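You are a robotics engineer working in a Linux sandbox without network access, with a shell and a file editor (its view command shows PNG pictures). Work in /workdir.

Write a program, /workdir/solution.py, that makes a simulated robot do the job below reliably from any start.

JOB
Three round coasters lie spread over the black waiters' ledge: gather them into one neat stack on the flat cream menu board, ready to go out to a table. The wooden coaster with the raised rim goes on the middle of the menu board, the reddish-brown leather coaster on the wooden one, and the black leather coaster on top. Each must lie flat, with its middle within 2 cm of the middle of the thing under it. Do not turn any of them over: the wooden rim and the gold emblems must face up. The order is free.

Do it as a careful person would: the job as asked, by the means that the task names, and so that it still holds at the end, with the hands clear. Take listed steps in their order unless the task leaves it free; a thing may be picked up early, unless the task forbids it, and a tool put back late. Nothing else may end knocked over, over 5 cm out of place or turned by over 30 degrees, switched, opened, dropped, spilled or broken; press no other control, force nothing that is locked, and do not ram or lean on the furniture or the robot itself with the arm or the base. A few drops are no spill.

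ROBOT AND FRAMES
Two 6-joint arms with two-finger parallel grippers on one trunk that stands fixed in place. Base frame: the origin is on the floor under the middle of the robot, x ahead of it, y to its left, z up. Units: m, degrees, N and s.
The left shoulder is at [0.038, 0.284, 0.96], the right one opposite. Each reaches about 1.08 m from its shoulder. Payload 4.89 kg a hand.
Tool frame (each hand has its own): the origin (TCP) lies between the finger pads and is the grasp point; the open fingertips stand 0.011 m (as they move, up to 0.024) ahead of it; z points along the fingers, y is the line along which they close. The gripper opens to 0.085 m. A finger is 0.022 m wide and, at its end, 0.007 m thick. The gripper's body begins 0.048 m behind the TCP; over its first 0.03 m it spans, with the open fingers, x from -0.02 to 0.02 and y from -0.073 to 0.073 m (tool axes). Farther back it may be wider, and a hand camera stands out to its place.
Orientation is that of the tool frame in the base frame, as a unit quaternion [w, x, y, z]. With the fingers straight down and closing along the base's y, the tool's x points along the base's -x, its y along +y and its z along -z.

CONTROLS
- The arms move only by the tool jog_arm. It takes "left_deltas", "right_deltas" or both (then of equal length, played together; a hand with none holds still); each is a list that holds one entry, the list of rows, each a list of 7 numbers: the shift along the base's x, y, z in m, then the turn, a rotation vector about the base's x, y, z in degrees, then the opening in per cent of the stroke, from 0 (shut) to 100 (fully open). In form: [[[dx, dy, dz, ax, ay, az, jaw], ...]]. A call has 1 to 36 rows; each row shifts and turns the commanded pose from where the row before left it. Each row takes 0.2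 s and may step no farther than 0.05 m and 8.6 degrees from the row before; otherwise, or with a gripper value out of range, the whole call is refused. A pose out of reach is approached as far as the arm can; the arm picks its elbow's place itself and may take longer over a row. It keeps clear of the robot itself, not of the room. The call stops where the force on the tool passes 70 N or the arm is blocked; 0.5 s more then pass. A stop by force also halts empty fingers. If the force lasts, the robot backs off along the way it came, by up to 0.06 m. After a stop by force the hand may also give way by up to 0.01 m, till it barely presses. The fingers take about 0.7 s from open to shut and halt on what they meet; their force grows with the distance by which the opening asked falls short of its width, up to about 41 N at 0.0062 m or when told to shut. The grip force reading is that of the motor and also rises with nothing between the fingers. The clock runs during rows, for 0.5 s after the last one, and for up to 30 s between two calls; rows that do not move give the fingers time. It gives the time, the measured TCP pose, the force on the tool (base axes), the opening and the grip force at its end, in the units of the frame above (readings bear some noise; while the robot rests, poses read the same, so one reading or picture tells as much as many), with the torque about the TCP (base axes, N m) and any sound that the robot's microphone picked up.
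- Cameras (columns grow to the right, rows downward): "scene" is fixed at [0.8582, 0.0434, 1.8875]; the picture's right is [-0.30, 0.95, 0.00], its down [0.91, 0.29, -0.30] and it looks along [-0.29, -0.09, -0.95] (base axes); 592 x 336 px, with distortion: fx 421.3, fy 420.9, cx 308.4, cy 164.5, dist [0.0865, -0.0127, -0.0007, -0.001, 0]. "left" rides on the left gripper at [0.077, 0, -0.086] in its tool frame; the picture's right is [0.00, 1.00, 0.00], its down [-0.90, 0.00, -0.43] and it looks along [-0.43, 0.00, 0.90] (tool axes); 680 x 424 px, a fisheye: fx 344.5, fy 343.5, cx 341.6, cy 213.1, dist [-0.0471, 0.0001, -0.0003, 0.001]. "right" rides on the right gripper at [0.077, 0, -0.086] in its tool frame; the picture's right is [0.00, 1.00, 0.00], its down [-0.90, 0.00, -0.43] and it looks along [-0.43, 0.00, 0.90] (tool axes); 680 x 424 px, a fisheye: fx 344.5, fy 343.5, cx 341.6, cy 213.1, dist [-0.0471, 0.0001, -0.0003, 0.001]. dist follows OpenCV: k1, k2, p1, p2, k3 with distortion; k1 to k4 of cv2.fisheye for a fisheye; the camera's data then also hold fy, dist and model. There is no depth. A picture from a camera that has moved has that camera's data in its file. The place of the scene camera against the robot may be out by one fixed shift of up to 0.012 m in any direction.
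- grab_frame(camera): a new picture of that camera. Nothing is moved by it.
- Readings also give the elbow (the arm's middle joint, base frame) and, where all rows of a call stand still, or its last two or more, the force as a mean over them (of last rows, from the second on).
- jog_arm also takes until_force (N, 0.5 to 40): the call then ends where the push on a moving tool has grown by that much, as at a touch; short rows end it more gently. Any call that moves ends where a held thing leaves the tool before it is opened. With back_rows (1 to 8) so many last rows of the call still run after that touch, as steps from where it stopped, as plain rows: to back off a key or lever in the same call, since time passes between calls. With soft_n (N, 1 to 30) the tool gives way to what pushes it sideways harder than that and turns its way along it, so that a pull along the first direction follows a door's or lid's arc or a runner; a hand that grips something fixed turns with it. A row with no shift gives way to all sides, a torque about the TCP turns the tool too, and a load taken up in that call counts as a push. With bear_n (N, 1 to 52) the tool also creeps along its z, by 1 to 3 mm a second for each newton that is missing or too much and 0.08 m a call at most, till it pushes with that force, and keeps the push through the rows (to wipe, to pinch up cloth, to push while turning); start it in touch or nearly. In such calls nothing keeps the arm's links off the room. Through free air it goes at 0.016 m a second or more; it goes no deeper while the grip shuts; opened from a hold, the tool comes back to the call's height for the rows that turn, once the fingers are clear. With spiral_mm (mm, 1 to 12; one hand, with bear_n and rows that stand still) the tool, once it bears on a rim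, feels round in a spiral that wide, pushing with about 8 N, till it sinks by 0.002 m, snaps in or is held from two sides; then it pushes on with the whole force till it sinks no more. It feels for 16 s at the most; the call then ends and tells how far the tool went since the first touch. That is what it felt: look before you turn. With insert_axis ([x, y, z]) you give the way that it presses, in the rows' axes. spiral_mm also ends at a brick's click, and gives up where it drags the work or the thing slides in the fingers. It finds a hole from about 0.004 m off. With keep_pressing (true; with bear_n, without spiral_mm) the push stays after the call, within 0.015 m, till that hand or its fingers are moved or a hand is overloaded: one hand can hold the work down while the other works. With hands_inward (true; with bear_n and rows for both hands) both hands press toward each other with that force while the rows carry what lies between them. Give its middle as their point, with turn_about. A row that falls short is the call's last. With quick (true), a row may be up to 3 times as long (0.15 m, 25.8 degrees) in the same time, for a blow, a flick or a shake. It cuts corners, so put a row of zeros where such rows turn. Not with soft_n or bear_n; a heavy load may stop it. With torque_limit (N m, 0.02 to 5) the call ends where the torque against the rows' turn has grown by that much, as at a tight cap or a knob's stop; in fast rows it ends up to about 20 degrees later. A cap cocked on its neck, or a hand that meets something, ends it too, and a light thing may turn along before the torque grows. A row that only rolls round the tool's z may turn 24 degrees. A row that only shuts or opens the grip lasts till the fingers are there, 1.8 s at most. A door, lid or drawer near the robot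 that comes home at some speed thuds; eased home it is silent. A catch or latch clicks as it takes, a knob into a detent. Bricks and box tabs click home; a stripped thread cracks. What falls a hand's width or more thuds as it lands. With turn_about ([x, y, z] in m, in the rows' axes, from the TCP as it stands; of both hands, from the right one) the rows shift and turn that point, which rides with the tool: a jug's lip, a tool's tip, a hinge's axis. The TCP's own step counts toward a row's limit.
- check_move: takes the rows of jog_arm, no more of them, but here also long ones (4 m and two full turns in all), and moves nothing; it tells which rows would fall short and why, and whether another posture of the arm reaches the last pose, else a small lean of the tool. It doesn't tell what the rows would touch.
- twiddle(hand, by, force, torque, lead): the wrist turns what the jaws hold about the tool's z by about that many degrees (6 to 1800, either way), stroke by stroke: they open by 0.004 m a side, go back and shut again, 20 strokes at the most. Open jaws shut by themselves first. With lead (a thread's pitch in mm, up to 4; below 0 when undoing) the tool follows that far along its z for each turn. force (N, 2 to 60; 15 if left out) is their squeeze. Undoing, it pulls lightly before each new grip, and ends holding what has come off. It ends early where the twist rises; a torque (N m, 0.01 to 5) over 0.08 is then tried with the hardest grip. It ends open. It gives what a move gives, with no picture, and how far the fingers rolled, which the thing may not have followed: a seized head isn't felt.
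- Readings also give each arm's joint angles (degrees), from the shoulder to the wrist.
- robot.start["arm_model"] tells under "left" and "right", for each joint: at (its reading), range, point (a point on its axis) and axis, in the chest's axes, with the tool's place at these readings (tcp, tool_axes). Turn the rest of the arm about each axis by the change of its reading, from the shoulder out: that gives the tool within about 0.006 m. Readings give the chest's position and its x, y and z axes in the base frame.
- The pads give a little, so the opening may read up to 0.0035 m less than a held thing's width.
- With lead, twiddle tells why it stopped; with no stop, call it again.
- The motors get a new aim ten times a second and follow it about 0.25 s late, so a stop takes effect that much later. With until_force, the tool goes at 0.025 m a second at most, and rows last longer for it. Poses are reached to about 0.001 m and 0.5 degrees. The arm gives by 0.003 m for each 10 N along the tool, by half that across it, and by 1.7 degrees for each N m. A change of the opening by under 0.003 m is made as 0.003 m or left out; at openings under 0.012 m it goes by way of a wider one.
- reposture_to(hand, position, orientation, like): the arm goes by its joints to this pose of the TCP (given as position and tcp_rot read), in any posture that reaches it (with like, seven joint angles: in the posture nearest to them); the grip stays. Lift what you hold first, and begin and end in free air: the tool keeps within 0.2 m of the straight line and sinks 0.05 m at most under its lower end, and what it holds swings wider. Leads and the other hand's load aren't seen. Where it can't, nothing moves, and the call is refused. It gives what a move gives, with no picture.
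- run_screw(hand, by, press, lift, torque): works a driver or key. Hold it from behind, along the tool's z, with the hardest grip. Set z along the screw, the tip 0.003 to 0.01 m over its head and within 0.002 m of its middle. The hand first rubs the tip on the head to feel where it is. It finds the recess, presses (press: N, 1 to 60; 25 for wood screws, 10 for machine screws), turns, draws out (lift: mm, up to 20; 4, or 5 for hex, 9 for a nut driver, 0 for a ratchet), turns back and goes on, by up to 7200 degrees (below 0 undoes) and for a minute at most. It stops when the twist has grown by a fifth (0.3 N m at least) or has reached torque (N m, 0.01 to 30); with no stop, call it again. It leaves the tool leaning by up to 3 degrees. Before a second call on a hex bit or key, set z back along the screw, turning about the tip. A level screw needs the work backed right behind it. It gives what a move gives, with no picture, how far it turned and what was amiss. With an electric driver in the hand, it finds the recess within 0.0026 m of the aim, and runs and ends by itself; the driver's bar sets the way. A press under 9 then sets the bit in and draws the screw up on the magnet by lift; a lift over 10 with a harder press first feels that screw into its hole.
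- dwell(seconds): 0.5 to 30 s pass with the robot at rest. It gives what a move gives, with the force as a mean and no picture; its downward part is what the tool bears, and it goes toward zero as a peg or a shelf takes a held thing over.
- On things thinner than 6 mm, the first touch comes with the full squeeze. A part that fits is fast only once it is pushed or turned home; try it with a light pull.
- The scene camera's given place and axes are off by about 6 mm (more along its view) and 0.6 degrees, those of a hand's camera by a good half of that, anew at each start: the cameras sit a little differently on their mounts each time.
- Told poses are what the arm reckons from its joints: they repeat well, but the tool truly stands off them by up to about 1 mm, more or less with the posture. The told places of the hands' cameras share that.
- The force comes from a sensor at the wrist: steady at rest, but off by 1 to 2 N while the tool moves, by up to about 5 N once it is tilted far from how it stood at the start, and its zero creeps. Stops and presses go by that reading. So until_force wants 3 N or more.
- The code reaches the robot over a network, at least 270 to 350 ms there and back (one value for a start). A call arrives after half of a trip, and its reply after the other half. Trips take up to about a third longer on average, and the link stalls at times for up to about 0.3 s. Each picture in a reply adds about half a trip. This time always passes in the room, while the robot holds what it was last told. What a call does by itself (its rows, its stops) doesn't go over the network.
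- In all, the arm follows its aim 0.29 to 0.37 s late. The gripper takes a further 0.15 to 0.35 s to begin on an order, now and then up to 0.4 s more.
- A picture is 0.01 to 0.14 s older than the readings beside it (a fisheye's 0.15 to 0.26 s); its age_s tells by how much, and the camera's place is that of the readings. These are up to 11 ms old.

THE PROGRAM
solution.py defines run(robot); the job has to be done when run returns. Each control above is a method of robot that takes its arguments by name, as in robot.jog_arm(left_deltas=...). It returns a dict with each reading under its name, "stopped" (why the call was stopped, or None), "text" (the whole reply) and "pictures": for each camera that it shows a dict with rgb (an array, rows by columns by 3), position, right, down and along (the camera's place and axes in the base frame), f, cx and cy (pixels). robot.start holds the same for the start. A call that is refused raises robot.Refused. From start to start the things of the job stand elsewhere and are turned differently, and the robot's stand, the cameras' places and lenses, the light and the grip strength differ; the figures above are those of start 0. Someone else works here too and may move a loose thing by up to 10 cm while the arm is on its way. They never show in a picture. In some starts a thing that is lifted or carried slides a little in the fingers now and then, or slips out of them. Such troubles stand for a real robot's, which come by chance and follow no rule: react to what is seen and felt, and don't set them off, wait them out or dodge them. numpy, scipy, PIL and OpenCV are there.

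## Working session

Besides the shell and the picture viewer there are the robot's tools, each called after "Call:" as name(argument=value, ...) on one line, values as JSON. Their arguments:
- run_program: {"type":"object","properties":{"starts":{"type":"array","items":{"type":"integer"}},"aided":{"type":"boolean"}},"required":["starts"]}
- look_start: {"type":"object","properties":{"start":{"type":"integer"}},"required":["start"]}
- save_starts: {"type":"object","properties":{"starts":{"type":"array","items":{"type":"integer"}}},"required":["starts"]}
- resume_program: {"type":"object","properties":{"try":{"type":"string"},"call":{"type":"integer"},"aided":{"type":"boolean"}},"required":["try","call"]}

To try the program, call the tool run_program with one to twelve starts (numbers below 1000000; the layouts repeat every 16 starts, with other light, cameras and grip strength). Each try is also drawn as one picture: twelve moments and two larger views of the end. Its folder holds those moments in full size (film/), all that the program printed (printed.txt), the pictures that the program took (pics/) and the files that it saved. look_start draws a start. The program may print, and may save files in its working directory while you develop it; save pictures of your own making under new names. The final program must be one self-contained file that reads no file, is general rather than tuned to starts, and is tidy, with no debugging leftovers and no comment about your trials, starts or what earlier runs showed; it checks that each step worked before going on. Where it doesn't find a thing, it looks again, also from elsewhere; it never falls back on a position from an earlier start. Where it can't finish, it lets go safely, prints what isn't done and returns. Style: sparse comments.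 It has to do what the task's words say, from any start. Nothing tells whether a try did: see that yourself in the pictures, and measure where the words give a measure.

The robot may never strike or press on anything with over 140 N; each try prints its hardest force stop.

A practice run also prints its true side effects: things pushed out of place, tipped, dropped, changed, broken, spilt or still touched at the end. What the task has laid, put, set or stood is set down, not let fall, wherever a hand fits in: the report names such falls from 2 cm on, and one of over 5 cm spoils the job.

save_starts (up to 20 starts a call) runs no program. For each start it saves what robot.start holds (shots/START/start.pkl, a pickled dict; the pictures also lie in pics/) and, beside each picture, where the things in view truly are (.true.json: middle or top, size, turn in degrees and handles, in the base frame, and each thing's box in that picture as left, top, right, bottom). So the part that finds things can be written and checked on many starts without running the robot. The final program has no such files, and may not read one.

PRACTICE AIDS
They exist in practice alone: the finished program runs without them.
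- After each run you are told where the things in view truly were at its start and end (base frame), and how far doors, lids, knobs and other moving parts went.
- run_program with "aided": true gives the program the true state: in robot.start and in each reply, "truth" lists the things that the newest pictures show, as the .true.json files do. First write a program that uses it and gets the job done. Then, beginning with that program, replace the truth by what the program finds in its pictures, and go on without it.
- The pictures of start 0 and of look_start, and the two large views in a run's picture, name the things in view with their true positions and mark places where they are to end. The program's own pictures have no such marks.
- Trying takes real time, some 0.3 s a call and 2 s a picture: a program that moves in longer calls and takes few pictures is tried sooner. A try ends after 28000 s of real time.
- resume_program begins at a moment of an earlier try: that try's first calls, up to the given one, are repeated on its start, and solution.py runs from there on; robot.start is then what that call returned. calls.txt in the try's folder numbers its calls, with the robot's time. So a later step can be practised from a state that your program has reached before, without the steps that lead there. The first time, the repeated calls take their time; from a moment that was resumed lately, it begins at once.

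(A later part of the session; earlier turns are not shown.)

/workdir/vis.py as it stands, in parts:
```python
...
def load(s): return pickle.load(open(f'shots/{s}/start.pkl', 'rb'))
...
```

View /workdir/v/m.png

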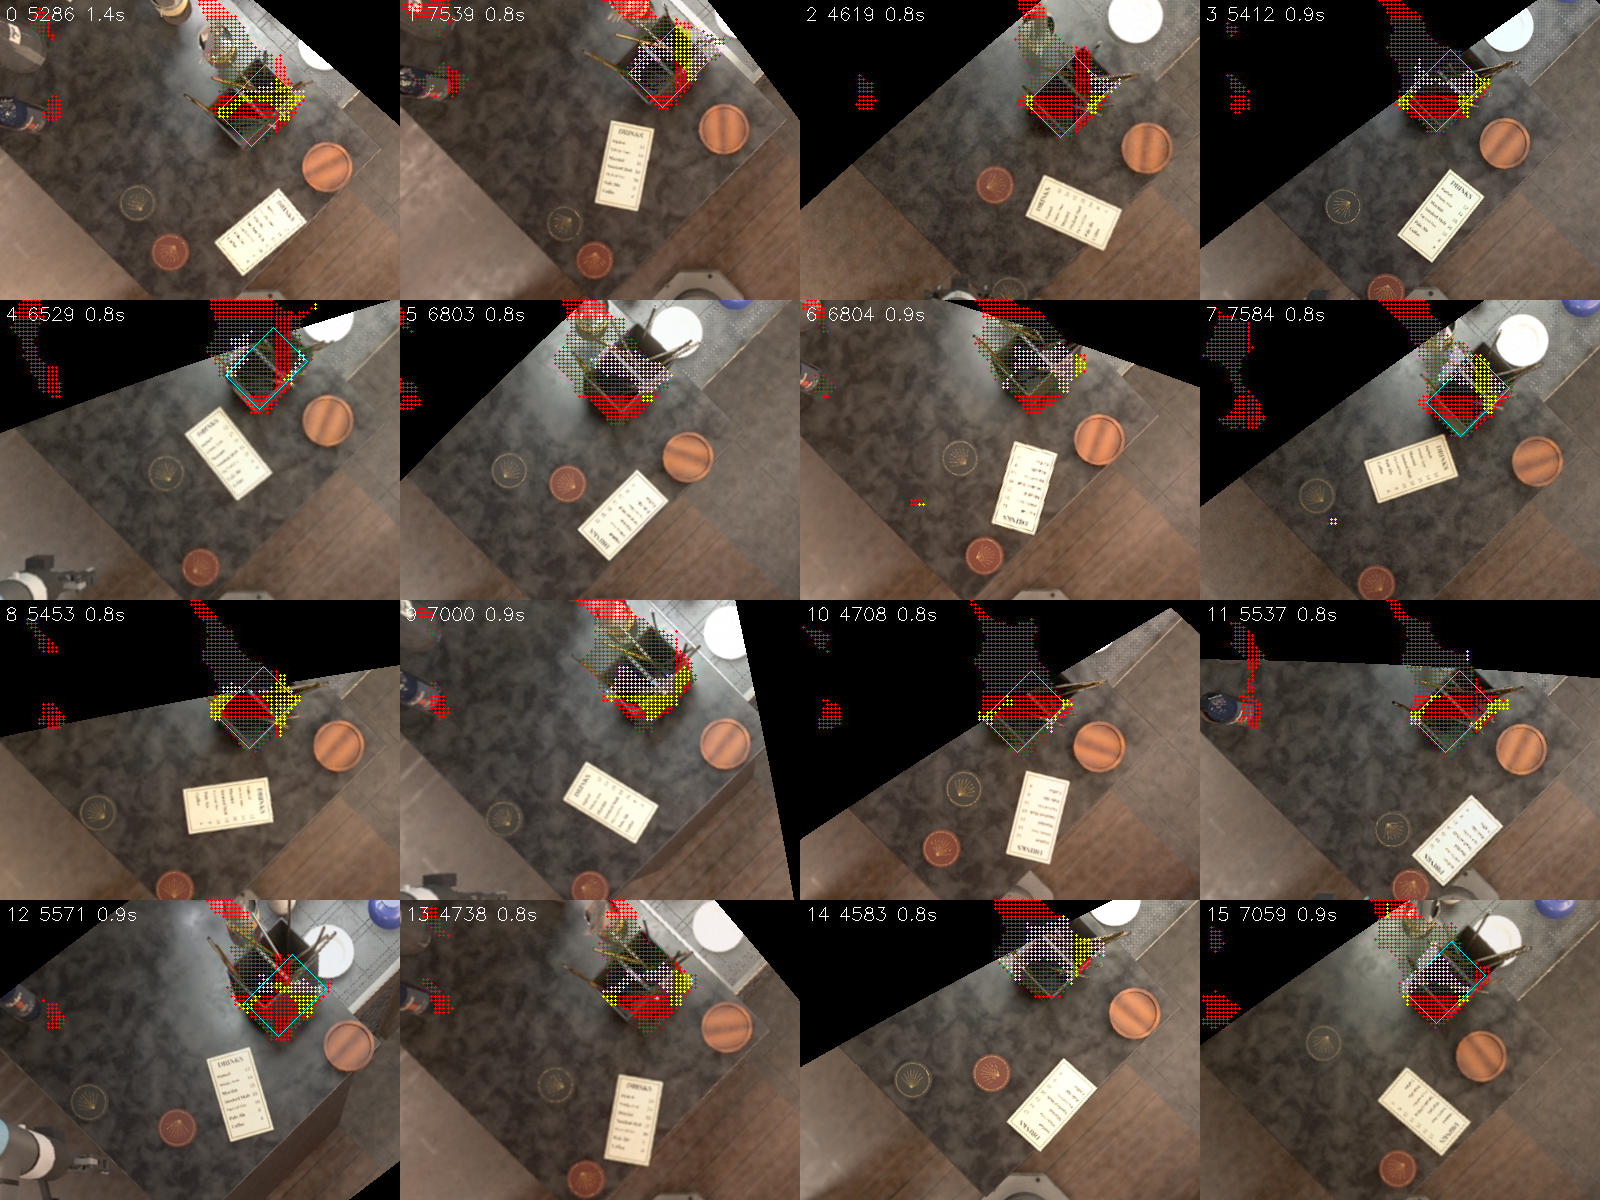

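```bash
cd /workdir && ls && cat p_head.py p_vision.py
```

```text
e1.py
e2.py
e3.py
e4.py
e5.py
e6.py
e7.py
e8.py
lib.py
mont.py
p_head.py
p_room.py
p_vision.py
pics
runs
shots
solution.py
st.py
start0
tr.py
tv.py
v
vis.py
"""Stack three coasters on the menu board.

All three are wider than the jaws. The wooden one is carried between both hands;
a leather one is pinched by its edge, a little short of its widest part.
"""
from collections import namedtuple

import cv2
import numpy as np
from scipy import ndimage
from scipy.spatial import ConvexHull
from scipy.spatial.transform import Rotation

LEDGE_Z = 0.95
THIN = 0.004
WOOD_H = 0.017
WOOD_R = 0.061
LEATHER_R = 0.047
RING_R = 0.041
BOARD_HALF = np.array([0.105, 0.055])
AREA = (0.32, 1.04, -0.46, 0.54)

UP = np.array([0.0, 0.0, 1.0])
STROKE = 0.085
CAMERA = np.array([0.077, 0.0, -0.086])

Thing = namedtuple('Thing', 'xy angle quality')


def unit(deg):
    return np.array([np.cos(np.radians(deg)), np.sin(np.radians(deg))])


def bearing(v):
    return float(np.degrees(np.arctan2(v[1], v[0])))


def at(xy, z):
    xy = np.asarray(xy, float)
    return np.concatenate([xy, np.broadcast_to(z, xy.shape[:-1])[..., None]], -1)


def dist(a, b):
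    return np.linalg.norm(np.asarray(a) - b, axis=-1)


# ---------------------------------------------------------------- pictures

def project(pic, points):
    """Pixel places of base-frame points, and whether the picture shows them."""
    d = points - np.asarray(pic['position'])
    x, y, z = (d @ np.asarray(pic[k]) for k in ('right', 'down', 'along'))
    k = pic['dist']
    if pic['model'] == 'fisheye':
        r = np.hypot(x, y) + 1e-12
        t = np.arctan2(r, z)
        t2 = t * t
        s = t * (1 + t2 * (k[0] + t2 * (k[1] + t2 * (k[2] + t2 * k[3])))) / r
        a, b = x * s, y * s
        fingers = (np.abs(a) > 0.29) & (b > 0.13 + 0.7 * np.maximum(np.abs(a) - 0.45, 0))
        ok = (t < 1.0) & (b < 0.54) & ~fingers
    else:
        x, y = x / np.maximum(z, 1e-6), y / np.maximum(z, 1e-6)
        r2 = x * x + y * y
        s = 1 + r2 * (k[0] + r2 * (k[1] + r2 * k[4]))
        a = x * s + 2 * k[2] * x * y + k[3] * (r2 + 2 * x * x)
        b = y * s + k[2] * (r2 + 2 * y * y) + 2 * k[3] * x * y
        ok = (z > 0) & (r2 < 1.5)
    u, v = pic['cx'] + pic['f'] * a, pic['cy'] + pic['fy'] * b
    h, w = pic['rgb'].shape[:2]
    ok &= (u >= 0) & (u <= w - 1) & (v >= 0) & (v <= h - 1)
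    return u.astype(np.float32), v.astype(np.float32), ok


def sample(pic, points, image=None):
    u, v, ok = project(pic, points)
    image = pic['rgb'].astype(np.float32) if image is None else image
    return cv2.remap(image, u, v, cv2.INTER_LINEAR, borderMode=cv2.BORDER_REPLICATE), ok


def grid(area, step):
    xs, ys = np.arange(area[0], area[1], step), np.arange(area[2], area[3], step)
    return np.stack(np.meshgrid(xs, ys, indexing='ij'), -1)


def brightness(rgb):
    return np.log(rgb[..., 1] + 12)


def redness(rgb):
    return (rgb[..., 0] - rgb[..., 1]) / (rgb[..., 0] + rgb[..., 1] + 60)


def pixel_size(pic, xy):
    return dist(at(xy, LEDGE_Z), pic['position']) / pic['f']


def peaks(score, count, floor):
    tops = np.argwhere((score == ndimage.maximum_filter(score, 9)) & (score > floor))
    return [tuple(i) for i in sorted(tops, key=lambda i: -score[tuple(i)])[:count]]


def band_mean(image, seen, band):
    """Mean of the image under a kernel's band, over the part that is in view."""
    band = band.astype(np.float32) / band.sum()
    seen = seen.astype(np.float32)
    total, share = (cv2.filter2D(a, -1, band, borderType=cv2.BORDER_CONSTANT)
                    for a in (image * seen, seen))
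    return total / np.maximum(share, 0.45)


def fit_outline(pic, outline, response, params):
    """Move an outline onto the picture's edges; gives its parameters and their support.

    outline(params) gives points, outward normals and how each point moves along
    its normal with each parameter; response(rgb, n) rates profiles across it.
    """
    params = np.array(params, float)
    px = pixel_size(pic, params[:2])
    step = 0.0005
    gap = int(round(np.clip(1.7 * px, 0.0025, 0.0045) / step))
    for reach in (0.008, 0.004, 0.004):
        points, normals, moves = outline(params)
        n = int(reach / step)
        offsets = np.arange(-n - gap, n + gap + 1) * step
        rgb, ok = sample(pic, points[:, None] + offsets[:, None] * at(normals, 0)[:, None])
        rating = response(cv2.blur(rgb, (3, 1)), gap)
        seen = ok.all(1)
        usable = seen & (rating.max(1) > 1)
        if usable.sum() < 12:
            return params, 0.0, 0.0
        shift = offsets[gap + rating.argmax(1)]
        weight = usable.astype(float)
        tolerance = max(0.0012, 0.6 * px)
        for scale in (4, 3, 2, 1.5, 1, 1):
            normal = moves.T @ (moves * weight[:, None]) + 0.05 * np.diag((moves**2).mean(0))
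            change = np.linalg.solve(normal, moves.T @ (shift * weight))
            error = shift - moves @ change
            weight = usable / (1 + (error / (scale * tolerance))**2)**2
        params += change
    support = usable & (np.abs(error) < 1.5 * tolerance)
    return params, support.sum() / seen.sum(), support.mean()


def circle_outline(pic, z, radius, wall=0.0):
    """A disc's top edge, or its bottom edge where the wall faces the camera."""
    normals = unit(np.arange(0, 360, 3)).T

    def outline(p):
        rim = p[:2] + normals * (radius + p[2])
        facing = ((pic['position'][:2] - rim) * normals).sum(1) > 0
        return at(rim, z - wall * facing), normals, np.c_[normals, np.ones(len(normals))]
    return outline


def board_outline(p):
    long, short = unit(np.degrees(p[2])), unit(np.degrees(p[2]) + 90)
    rim, normals = [], []
    for along, across, (a, b) in ((long, short, BOARD_HALF), (short, long, BOARD_HALF[::-1])):
        for side in (-1, 1):
            for t in np.arange(-a + 0.005, a - 0.004, 0.005):
                rim.append(along * t + across * side * b * (1 + p[3]))
                normals.append(across * side)
    rim, normals = np.array(rim), np.array(normals)
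    turn = rim[:, 0] * normals[:, 1] - rim[:, 1] * normals[:, 0]
    return at(p[:2] + rim, LEDGE_Z + THIN), normals, np.c_[normals, turn, (rim * normals).sum(1)]


def colour_at(pic, xy, z, inner, outer):
    points = xy + unit(np.arange(0, 360, 5)).T[:, None] * np.linspace(inner, outer, 6)[:, None]
    rgb, ok = sample(pic, at(points, z))
    return np.median(rgb[ok], 0) if ok.any() else np.zeros(3)


def radii(step):
    return dist(grid((-0.08, 0.0801) * 2, step), 0)


def find_board(pic, area):
    step = 0.004
    xy = grid(area, step)
    rgb, seen = sample(pic, at(xy, LEDGE_Z + THIN))
    pale = np.clip((rgb.min(2) - 60) / 100, 0, 1)
    offsets = grid((-0.136, 0.1361) * 2, step)
    angles = np.arange(0, 180, 5)
    scores = []
    for angle in angles:
        out = (np.abs(offsets @ np.c_[unit(angle), unit(angle + 90)]) - BOARD_HALF).max(-1)
        scores.append(band_mean(pale, seen, (out < 0) & (out > -0.014))
                      - band_mean(pale, seen, (out > 0) & (out < 0.014)))
    scores = np.array(scores)

    def edge(rgb, n):
        level = np.log(rgb.min(2) + 12)
        return (level[:, :-2 * n] - level[:, 2 * n:]) / 0.2 * (rgb.min(2)[:, :-2 * n] > 100)

    found = []
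    for i in peaks(scores.max(0), 3, 0.15):
        start = (*xy[i], np.radians(angles[scores[:, i[0], i[1]].argmax()]), 0)
        p, fraction, share = fit_outline(pic, board_outline, edge, start)
        if fraction > 0.6 and share > 0.5 and abs(p[3]) < 0.07:
            found.append(Thing(p[:2], np.degrees(p[2]), share))
    return max(found, key=lambda t: t.quality, default=None)


def find_wood(pic, area, z):
    step = 0.002
    xy = grid(area, step)
    rgb, seen = sample(pic, at(xy, z))
    red, r = redness(rgb), radii(step)
    score = (band_mean(red, seen, (r > 0.05) & (r < 0.06))
             - band_mean(red, seen, (r > 0.064) & (r < 0.074)))

    def edge(rgb, n):
        level = redness(rgb)
        return (level[:, :-2 * n] - level[:, 2 * n:]) / 0.04

    found = []
    for i in peaks(score, 4, 0.03):
        outline = circle_outline(pic, z, WOOD_R - 0.0005, WOOD_H)
        p, fraction, share = fit_outline(pic, outline, edge, (*xy[i], 0))
        rim = colour_at(pic, p[:2], z, 0.052, 0.058)
        if fraction > 0.6 and share > 0.35 and abs(p[2]) < 0.006 and redness(rim) > 0.09:
            found.append(Thing(p[:2], 0, share))
    return max(found, key=lambda t: t.quality, default=None)


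def find_rings(pic, area, z):
    """Leather coasters, known by their gold rings, as (colour, thing)."""
    step = 0.002
    xy = grid(area, step)
    rgb, seen = sample(pic, at(xy, z), cv2.GaussianBlur(pic['rgb'].astype(np.float32), (0, 0), 0.6))
    thin = cv2.morphologyEx(brightness(rgb), cv2.MORPH_TOPHAT, np.ones((4, 4), np.uint8))
    thin, r = np.minimum(thin, 0.3), radii(step)
    sizes = (-0.003, -0.001, 0.001, 0.003)
    scores = np.array([band_mean(thin, seen, np.abs(r - RING_R - s) < 0.0013)
                       - band_mean(thin, seen, np.abs(np.abs(r - RING_R - s) - 0.0045) < 0.0011)
                       for s in sizes])

    def ridge(rgb, n):
        level = brightness(rgb)
        return (level[:, n:-n] - np.maximum(level[:, :-2 * n], level[:, 2 * n:])) / 0.06

    found = []
    for i in peaks(scores.max(0), 6, 0.02):
        start = (*xy[i], sizes[scores[:, i[0], i[1]].argmax()])
        p, fraction, share = fit_outline(pic, circle_outline(pic, z, RING_R), ridge, start)
        face = colour_at(pic, p[:2], z, 0.02, 0.036)
        if fraction > 0.72 and share > 0.4 and abs(p[2]) < 0.0055:
            if all(dist(p[:2], t.xy) > 0.004 for _, t in found):
                found.append(('red' if redness(face) > 0.11 else 'black', Thing(p[:2], 0, share)))
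    return found
```

```bash
cd /workdir && cat p_room.py && cat lib.py && cat tr.py
```

```text
# ---------------------------------------------------------------- room and arms

def tall_points(pics):
    """Points that stand well above the ledge, by a plane sweep over three views."""
    ref = pics[1]
    eye = np.asarray(ref['position'])
    ground = at(grid((eye[0], eye[0] + 1.0, eye[1] - 0.5, eye[1] + 0.8), 0.003), LEDGE_Z)
    rays = ground - eye
    greys = [cv2.GaussianBlur(np.sqrt(p['rgb'].astype(np.float32).mean(2) + 8), (0, 0), 0.9)
             for p in pics]

    def mean(a):
        return cv2.blur(a, (9, 9))

    def view(i, scale):
        grey, ok = sample(pics[i], eye + rays * scale, greys[i])
        m = mean(grey)
        return grey, m, mean(grey * grey) - m * m + 0.004, mean(ok.astype(np.float32)) > 0.99

    g0, m0, v0, ok0 = view(1, 1)
    scales = 1 / np.linspace(0.45, 2.3, 56)
    match = np.array([np.minimum(*[(mean(g * g0) - m * m0) / np.sqrt(v * v0) * (ok & ok0)
                                   for g, m, v, ok in (view(0, s), view(2, s))])
                      for s in scales])
    level, best = match.argmax(0), match.max(0)
    rival = np.where(np.abs(np.arange(len(scales))[:, None, None] - level) > 4, match, -1).max(0)
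    points = eye + rays * scales[level][..., None]
    tall = (best > 0.82) & (best - rival > 0.1) & (points[..., 2] > LEDGE_Z + 0.045)
    tall &= level < len(scales) - 1
    return points[ndimage.binary_opening(tall, np.ones((3, 3)))]


class Room:
    """Distance to whatever stands on the ledge."""
    CELL = 0.01
    ORIGIN = np.array([0.2, -0.7, LEDGE_Z])
    SHAPE = (110, 150, 45)

    def __init__(self, points):
        cells = np.round((points - self.ORIGIN) / self.CELL).astype(int)
        cells = cells[((cells >= 0) & (cells < self.SHAPE)).all(1)]
        solid = np.zeros(self.SHAPE, bool)
        solid[tuple(cells.T)] = True
        solid = np.logical_or.accumulate(solid[..., ::-1], 2)[..., ::-1]
        bridge = dist(grid((-6, 7, -6, 7), 1), 0) <= 6
        solid |= ndimage.binary_closing(solid, bridge[..., None])
        solid[-1, -1, 0] = True
        self.field = ndimage.distance_transform_edt(~solid) * self.CELL

    def gap(self, points):
        cells = np.moveaxis((points - self.ORIGIN) / self.CELL, -1, 0)
        return ndimage.map_coordinates(self.field, cells, order=1, mode='nearest')

    def clearance(self, hand, tcp, rot, width):
        """Least gap between the room and the hand, camera and wrist."""
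        wide = width / 2
        balls = np.array([(0, s * y, z, r) for s in (-1, 1) for y, z, r in (
            (wide + 0.004, 0.005, 0.014), (wide + 0.01, -0.03, 0.02),
            (0.035 + 0.4 * wide, -0.065, 0.024), (0.035, -0.095, 0.028))]
            + [(0, 0, -0.12, 0.045), (0, 0, -0.17, 0.045), (0.083, 0, -0.097, 0.034)])
        gaps = self.gap(tcp[..., None, :] + rot.apply(balls[:, :3])) - balls[:, 3]
        housings = self.gap(np.stack(wrist(hand, tcp, rot)[:3], -2)) - 0.06
        return np.minimum(gaps.min(-1), housings.min(-1))


def wrist(hand, tcp, rot):
    """Middles of the three wrist housings, and the reach that the arm has to spare."""
    side = 1 if hand == 'left' else -1
    shoulder = np.array([0.06, 0.42 * side, 0.96])
    along = rot.apply(UP)
    outer = tcp - 0.242 * along
    d = outer - shoulder
    pan = np.arctan2(d[..., 1], d[..., 0]) + side * np.arcsin(0.134 / dist(d[..., :2], 0).clip(0.14))
    normal = np.stack([-np.sin(pan), np.cos(pan), 0 * pan], -1)
    link = np.cross(along, normal)
    middle = outer - 0.1 * link / dist(link, 0)[..., None]
    spare = 0.817 - dist(middle + 0.134 * side * normal, shoulder)
    return outer, middle, middle + 0.127 * side * normal, spare


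def attitude(heading, lean=0.0):
    """Fingers down and tipped forward by lean; the camera trails behind the heading."""
    return Rotation.from_euler('ZY', [heading, 180 - lean], degrees=True)


def tip_length(width):
    return np.sqrt(0.057**2 - (width / 2 - 0.006)**2) - 0.0327


def fork_pose(xy, radius, heading, lean, width, tip_z, back=0.0):
    """Pose at which both fingers' front edges touch a disc, with their lowest point at tip_z."""
    s, c = np.sin(np.radians(lean)), np.cos(np.radians(lean))
    tip = tip_length(width)
    behind = np.sqrt(radius**2 - width**2 / 4) + 0.011 * c + tip * s + back
    return at(xy - behind * unit(heading), tip_z + 0.011 * s + tip * c), attitude(heading, lean)


import numpy as np, cv2
from scipy.spatial.transform import Rotation as Rot
UP = np.array([0, 0, 1.0])
def unit(deg):
    return np.array([np.cos(np.radians(deg)), np.sin(np.radians(deg)), 0.0])
def attitude(heading, lean=0.0, roll=0.0):
    return Rot.from_euler('ZXY', [heading, roll, 180 - lean], degrees=True)
def tip_len(w):
    return np.sqrt(0.057**2 - (w / 2 - 0.006)**2) - 0.0327
def tip_drop(rot, w):
    c = [[x, y, tip_len(w)] for x in (-0.011, 0.011) for y in (-w / 2 - 0.007, w / 2 + 0.007)]
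    return -rot.apply(c)[:, 2].min()
class Body:
    def __init__(s, robot):
        s.r, s.last = robot, robot.start
        s.jaw = {'left': 100.0, 'right': 100.0}
    def get(s, h, k): return np.array(s.last[h + '_' + k])
    def pos(s, h): return s.get(h, 'position')
    def rot(s, h):
        q = s.get(h, 'tcp_rot'); return Rot.from_quat([*q[1:], q[0]])
    def shift(s, d, turns={}, step=0.035, hold=0, **kw):
        n = int(max([1] + [np.ceil(np.linalg.norm(v) / step) for v in d.values()] + [np.ceil(np.linalg.norm(v) / 7) for v in turns.values()]))
        rows = {h: [[*map(float, np.array(v) / n), *map(float, turns.get(h, np.zeros(3)) / n), s.jaw[h]]] * n + [[0.] * 6 + [s.jaw[h]]] * hold for h, v in d.items()}
        for i in range(0, n + hold, 36):
            s.last = s.r.jog_arm(**{h + '_deltas': [r[i:i + 36]] for h, r in rows.items()}, **kw)
            if s.last['stopped']: break
        return s.last['stopped']
    def go(s, goals, **kw):
        return s.shift({h: g[0] - s.pos(h) for h, g in goals.items()}, {h: (g[1] * s.rot(h).inv()).as_rotvec(degrees=True) for h, g in goals.items()}, **kw)
    def show(s, tag, hs=('left', 'right')):
        print(tag, 't', s.last['time_s'], 'stop', (s.last['stopped'] or '')[:70], [l for l in s.last['text'].split('\n')[19:] if 'chest' not in l and 'allow' not in l][:2])
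        for h in hs: print('    ', h, s.pos(h), 'F', s.get(h, 'force'), 'T', s.get(h, 'torque'), 'open', s.get(h, 'opening'), s.get(h, 'grasp_force'))
def true(robot, name, cam='scene'):
    ts = [t for t in robot.grab_frame(camera=cam)['truth'] if t['name'] == name]
    print('   true', [(t['name'], t['centre'], t['tilt'], t['yaw']) for t in ts])
    return [np.array(t['centre']) for t in ts]
def fork(h, heading, lean, w, radius, clear):
    R = attitude(heading, lean)
    off = -unit(heading) * np.sqrt(radius**2 - w * w / 4) - R.apply([-0.011, 0, tip_len(w)])
    off[2] = clear + tip_drop(R, w)
    return off, R
exec(open('p_head.py').read() + open('p_vision.py').read() + open('p_room.py').read())
import pickle, glob, time
from vis import ortho
BOX={0:(0.936,-0.046),1:(1.034,-0.074),2:(0.958,-0.068),3:(0.974,-0.009),4:(1.028,-0.067),7:(0.961,-0.07),8:(0.931,-0.041),10:(0.922,0.038),11:(0.921,-0.032),12:(0.961,-0.114),15:(0.994,-0.01)}
ims=[]; out={}
for s in range(16):
    log=pickle.load(open(glob.glob(f'runs/01[01]_start{s+32}/log.pkl')[0],'rb'))
    pics=[p['right'] for t,p,_ in log if t=='stereo']
    t0=time.time(); P=tall_points(pics); room=Room(P); dt=time.time()-t0
    out[s]=(P,log[0][2])
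    im=ortho(log[0][1]['scene'],0.95,0.45,1.2,-0.4,0.6,0.0025); im=(255*(im/255.)**0.7).astype(np.uint8)
    px=lambda q:np.c_[(0.6-q[:,1])/0.0025,(1.2-q[:,0])/0.0025].astype(np.int32)
    for k,col in ((3,(255,0,0)),(15,(255,255,0))):
        c=np.argwhere(room.field[:,:,k]==0)*0.01+Room.ORIGIN[:2]
        for q in px(c): cv2.circle(im,tuple(map(int,q)),1,col,-1)
    if s in BOX:
        q=np.array([np.array(BOX[s])+a*0.085*unit(-45)+b*0.06*unit(45) for a,b in ((1,1),(1,-1),(-1,-1),(-1,1))])
        cv2.polylines(im,[px(q)],True,(0,255,255))
    cv2.putText(im,f'{s} {len(P)} {dt:.1f}s',(5,20),0,0.6,(255,255,255),1)
    ims.append(im)
cv2.imwrite('v/m.png',np.vstack([np.hstack(ims[i*4:i*4+4]) for i in range(4)])[...,::-1])
pickle.dump(out,open('v/rooms.pkl','wb'))
print(wrist('left',np.array([0.5197,0.2097,1.1744]),attitude(0)))
print(wrist('right',np.array([0.5301,-0.1823,1.1779]),attitude(0)))
print(wrist('left',np.array([0.8033,0.0564,1.1142]),attitude(-30))[3])
```

```bash
cd /workdir && cat e6.py | head -80; echo ------; cat e7.py | head -90; echo -----; cat e8.py; python3 - <<'E'
import pickle
r=pickle.load(open('v/rooms.pkl','rb'))
for s,(P,t) in r.items():
    print(s,[(x['name'][:4],[round(c,3) for c in x['centre'][:2]],round(x['yaw'])) for x in t])
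print(r[0][1])
E
```

```text
def run(robot):
    B = Body(robot); Z = 0.95
    cs = [np.array(t['centre']) for t in robot.start['truth'] if t['name'] == 'coaster']
    c = min(cs, key=lambda c: -c[0])
    R = attitude(0)
    def st(tag):
        r = robot.grab_frame(camera='left')
        t = min([t for t in r['truth'] if t['name'] == 'coaster'], key=lambda t: np.linalg.norm(t['centre'] - c))
        print(f"  {tag:6s} tcpz {B.pos('left')[2]:.4f} F {B.get('left', 'force')} open {B.get('left', 'opening')} G {B.get('left', 'grasp_force')} off {(t['centre'] - B.pos('left'))[:2].round(4)} z {t['foot_top_z']} tilt {t['tilt']} yaw {t['yaw']}", (B.last['stopped'] or '')[:60])
        return np.array(t['centre'])
    w = 0.085
    for dz, sq in ((0.0015, 0.007), (0.0007, 0.007), (0.0, 0.007), (0.0007, 0.004), (0.0007, 0.02)):
        print('dz', dz, 'sq', sq)
        B.jaw['left'] = w / 0.085 * 100
        off, R = fork('left', 0, 0, w, 0.047, 0.001)
        c[2] = Z
        B.go({'left': (c + off - 0.008 * unit(0) + 0.012 * UP, R)}, hold=1)
        B.shift({'left': -0.015 * UP}, step=0.002, until_force=4)
        B.shift({'left': 0.011 * unit(0) + dz * UP}, step=0.002); st('push')
        B.jaw['left'] = (w - sq) / 0.085 * 100
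        B.shift({'left': 0 * UP}, hold=3); st('grip')
        B.shift({'left': 0.008 * UP}, step=0.002, hold=5); c = st('lift')
        B.shift({'left': -0.007 * UP}, step=0.004)
        B.jaw['left'] = 100.
        B.shift({'left': 0 * UP}, hold=3)
        B.shift({'left': -0.006 * unit(0) + 0.01 * UP})
------
import pickle
def cam_pose(cam, heading, lean):
    R = attitude(heading, lean)
    return np.array(cam) - R.apply([0.077, 0, -0.086]), R
def run(robot):
    B = Body(robot); Z = 0.95
    log = [('start', robot.start['pictures'], robot.start['truth'])]
    def snap(tag, cam):
        r = robot.grab_frame(camera=cam); log.append((tag, r['pictures'], r['truth'])); return r['truth']
    T = robot.start['truth']
    B.go({'left': (np.array([0.42, 0.45, 1.22]), attitude(0)), 'right': cam_pose([0.60, -0.20, 1.38], 10, 10)}, hold=1)
    for k in range(3):
        snap('stereo', 'right')
        if k < 2: B.shift({'right': np.array([0, 0.04, 0])}, hold=1)
    wood = [np.array(t['centre']) for t in T if t['name'] == 'wooden coaster'][0]
    B.go({'right': cam_pose(wood - 0.07 * unit(10) + 0.24 * UP, 10, 0)}, hold=1); snap('wood', 'right'); B.show('w', ['right'])
    B.go({'right': (np.array([0.45, -0.45, 1.2]), attitude(0))})
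    for t in T:
        if t['name'] in ('menu board', 'coaster'):
            c = np.array(t['centre'])
            B.go({'left': cam_pose(c - 0.07 * unit(-30) + 0.24 * UP, -30, 0)}, hold=1); snap(t['name'], 'left'); B.show('l', ['left'])
    pickle.dump(log, open('log.pkl', 'wb'))
-----
import pickle
def cam_pose(cam, heading, lean):
    R = attitude(heading, lean)
    return np.array(cam) - R.apply([0.077, 0, -0.086]), R
def run(robot):
    B = Body(robot); Z = 0.95
    log = [('start', robot.start['pictures'], robot.start['truth'])]
    def snap(tag, cam):
        r = robot.grab_frame(camera=cam); log.append((tag, r['pictures'], r['truth'])); return r['truth']
    T = robot.start['truth']
    wood = [np.array(t['centre']) for t in T if t['name'] == 'wooden coaster'][0]
    menu = [np.array(t['centre']) for t in T if t['name'] == 'menu board'][0]
    B.go({'left': cam_pose([0.42, 0.40, 1.36], -20, 10), 'right': cam_pose([max(wood[0], menu[0]) - 0.22, (wood[1] + menu[1]) / 2 - 0.08, 1.38], 10, 22)}, hold=1)
    
    for k in range(3):
        snap('stereo', 'right')
        if k < 2: B.shift({'right': np.array([0, 0.04, 0])}, hold=1)
    B.go({'right': (np.array([0.45, -0.45, 1.2]), attitude(0)), 'left': cam_pose([0.46, 0.20, 1.37], -20, 0)}, hold=1)
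    snap('over', 'left')
    pickle.dump(log, open('log.pkl', 'wb'))
0 [('wood', [0.795, -0.23], -62), ('menu', [0.634, -0.062], -140), ('coas', [0.585, 0.166], 50), ('coas', [0.709, 0.247], -63)]
1 [('wood', [0.886, -0.213], 5), ('menu', [0.794, 0.039], -101), ('coas', [0.556, 0.115], 81), ('coas', [0.648, 0.19], 37)]
2 [('wood', [0.83, -0.263], -4), ('menu', [0.67, -0.086], -24), ('coas', [0.738, 0.109], -160), ('coas', [0.467, 0.073], -81), ('stee', [0.918, -0.083], -18), ('stee', [0.981, -0.15], -41), ('stee', [0.971, -0.138], -140)]
3 [('wood', [0.846, -0.158], -36), ('menu', [0.665, -0.004], -128), ('coas', [0.472, 0.132], 73), ('coas', [0.686, 0.239], 34)]
4 [('wood', [0.913, -0.22], -19), ('menu', [0.83, 0.025], -51), ('coas', [0.547, 0.093], -143), ('coas', [0.78, 0.18], -65)]
5 [('wood', [0.811, -0.121], -106), ('menu', [0.668, 0.039], 45), ('coas', [0.747, 0.177], -26), ('coas', [0.78, 0.322], -128)]
6 [('wood', [0.848, -0.149], -17), ('menu', [0.727, 0.034], 75), ('coas', [0.558, 0.132], -171), ('coas', [0.8, 0.194], -44)]
7 [('wood', [0.801, -0.241], 112), ('menu', [0.782, 0.071], -161), ('coas', [0.494, 0.156], -46), ('coas', [0.713, 0.305], -41)]
8 [('wood', [0.839, -0.245], -40), ('menu', [0.692, 0.026], -172), ('coas', [0.486, 0.159], -90), ('coas', [0.675, 0.349], -36)]
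9 [('wood', [0.846, -0.204], -35), ('menu', [0.7, 0.081], -31), ('coas', [0.482, 0.132], 163), ('coas', [0.658, 0.348], -47)]
10 [('wood', [0.819, -0.139], 73), ('menu', [0.644, 0.009], 76), ('coas', [0.568, 0.248], -121), ('coas', [0.715, 0.192], -128)]
11 [('wood', [0.822, -0.189], -25), ('menu', [0.597, -0.031], 45), ('coas', [0.479, 0.086], 60), ('coas', [0.624, 0.129], 131), ('stee', [0.889, 0.037], -42), ('stee', [0.901, 0.053], -46), ('stee', [0.882, -0.047], -18), ('stee', [0.894, -0.026], -50)]
12 [('wood', [0.827, -0.29], -41), ('menu', [0.711, -0.023], -74), ('coas', [0.628, 0.13], 72), ('coas', [0.689, 0.344], -50)]
13 [('wood', [0.882, -0.227], 100), ('menu', [0.655, 0.007], -101), ('coas', [0.509, 0.127], 118), ('coas', [0.745, 0.2], -14)]
14 [('wood', [0.929, -0.216], 52), ('menu', [0.702, -0.019], 49), ('coas', [0.779, 0.131], -16), ('coas', [0.759, 0.325], -99)]
15 [('wood', [0.815, -0.092], -138), ('menu', [0.676, 0.045], 140), ('coas', [0.532, 0.109], 38), ('coas', [0.841, 0.298], 58)]
[{'name': 'wooden coaster', 'centre': [0.795, -0.23, 0.958], 'size': [0.122, 0.122, 0.017], 'yaw': -62.0, 'tilt': 0, 'foot_top_z': [0.95, 0.967]}, {'name': 'menu board', 'centre': [0.634, -0.062, 0.952], 'size': [0.11, 0.21, 0.004], 'yaw': -140.0, 'tilt': 0, 'foot_top_z': [0.95, 0.954]}, {'name': 'coaster', 'centre': [0.585, 0.166, 0.952], 'size': [0.094, 0.094, 0.004], 'yaw': 50.0, 'tilt': 0, 'foot_top_z': [0.95, 0.954]}, {'name': 'coaster', 'centre': [0.709, 0.247, 0.952], 'size': [0.094, 0.094, 0.004], 'yaw': -63.0, 'tilt': 0, 'foot_top_z': [0.95, 0.954]}]
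```

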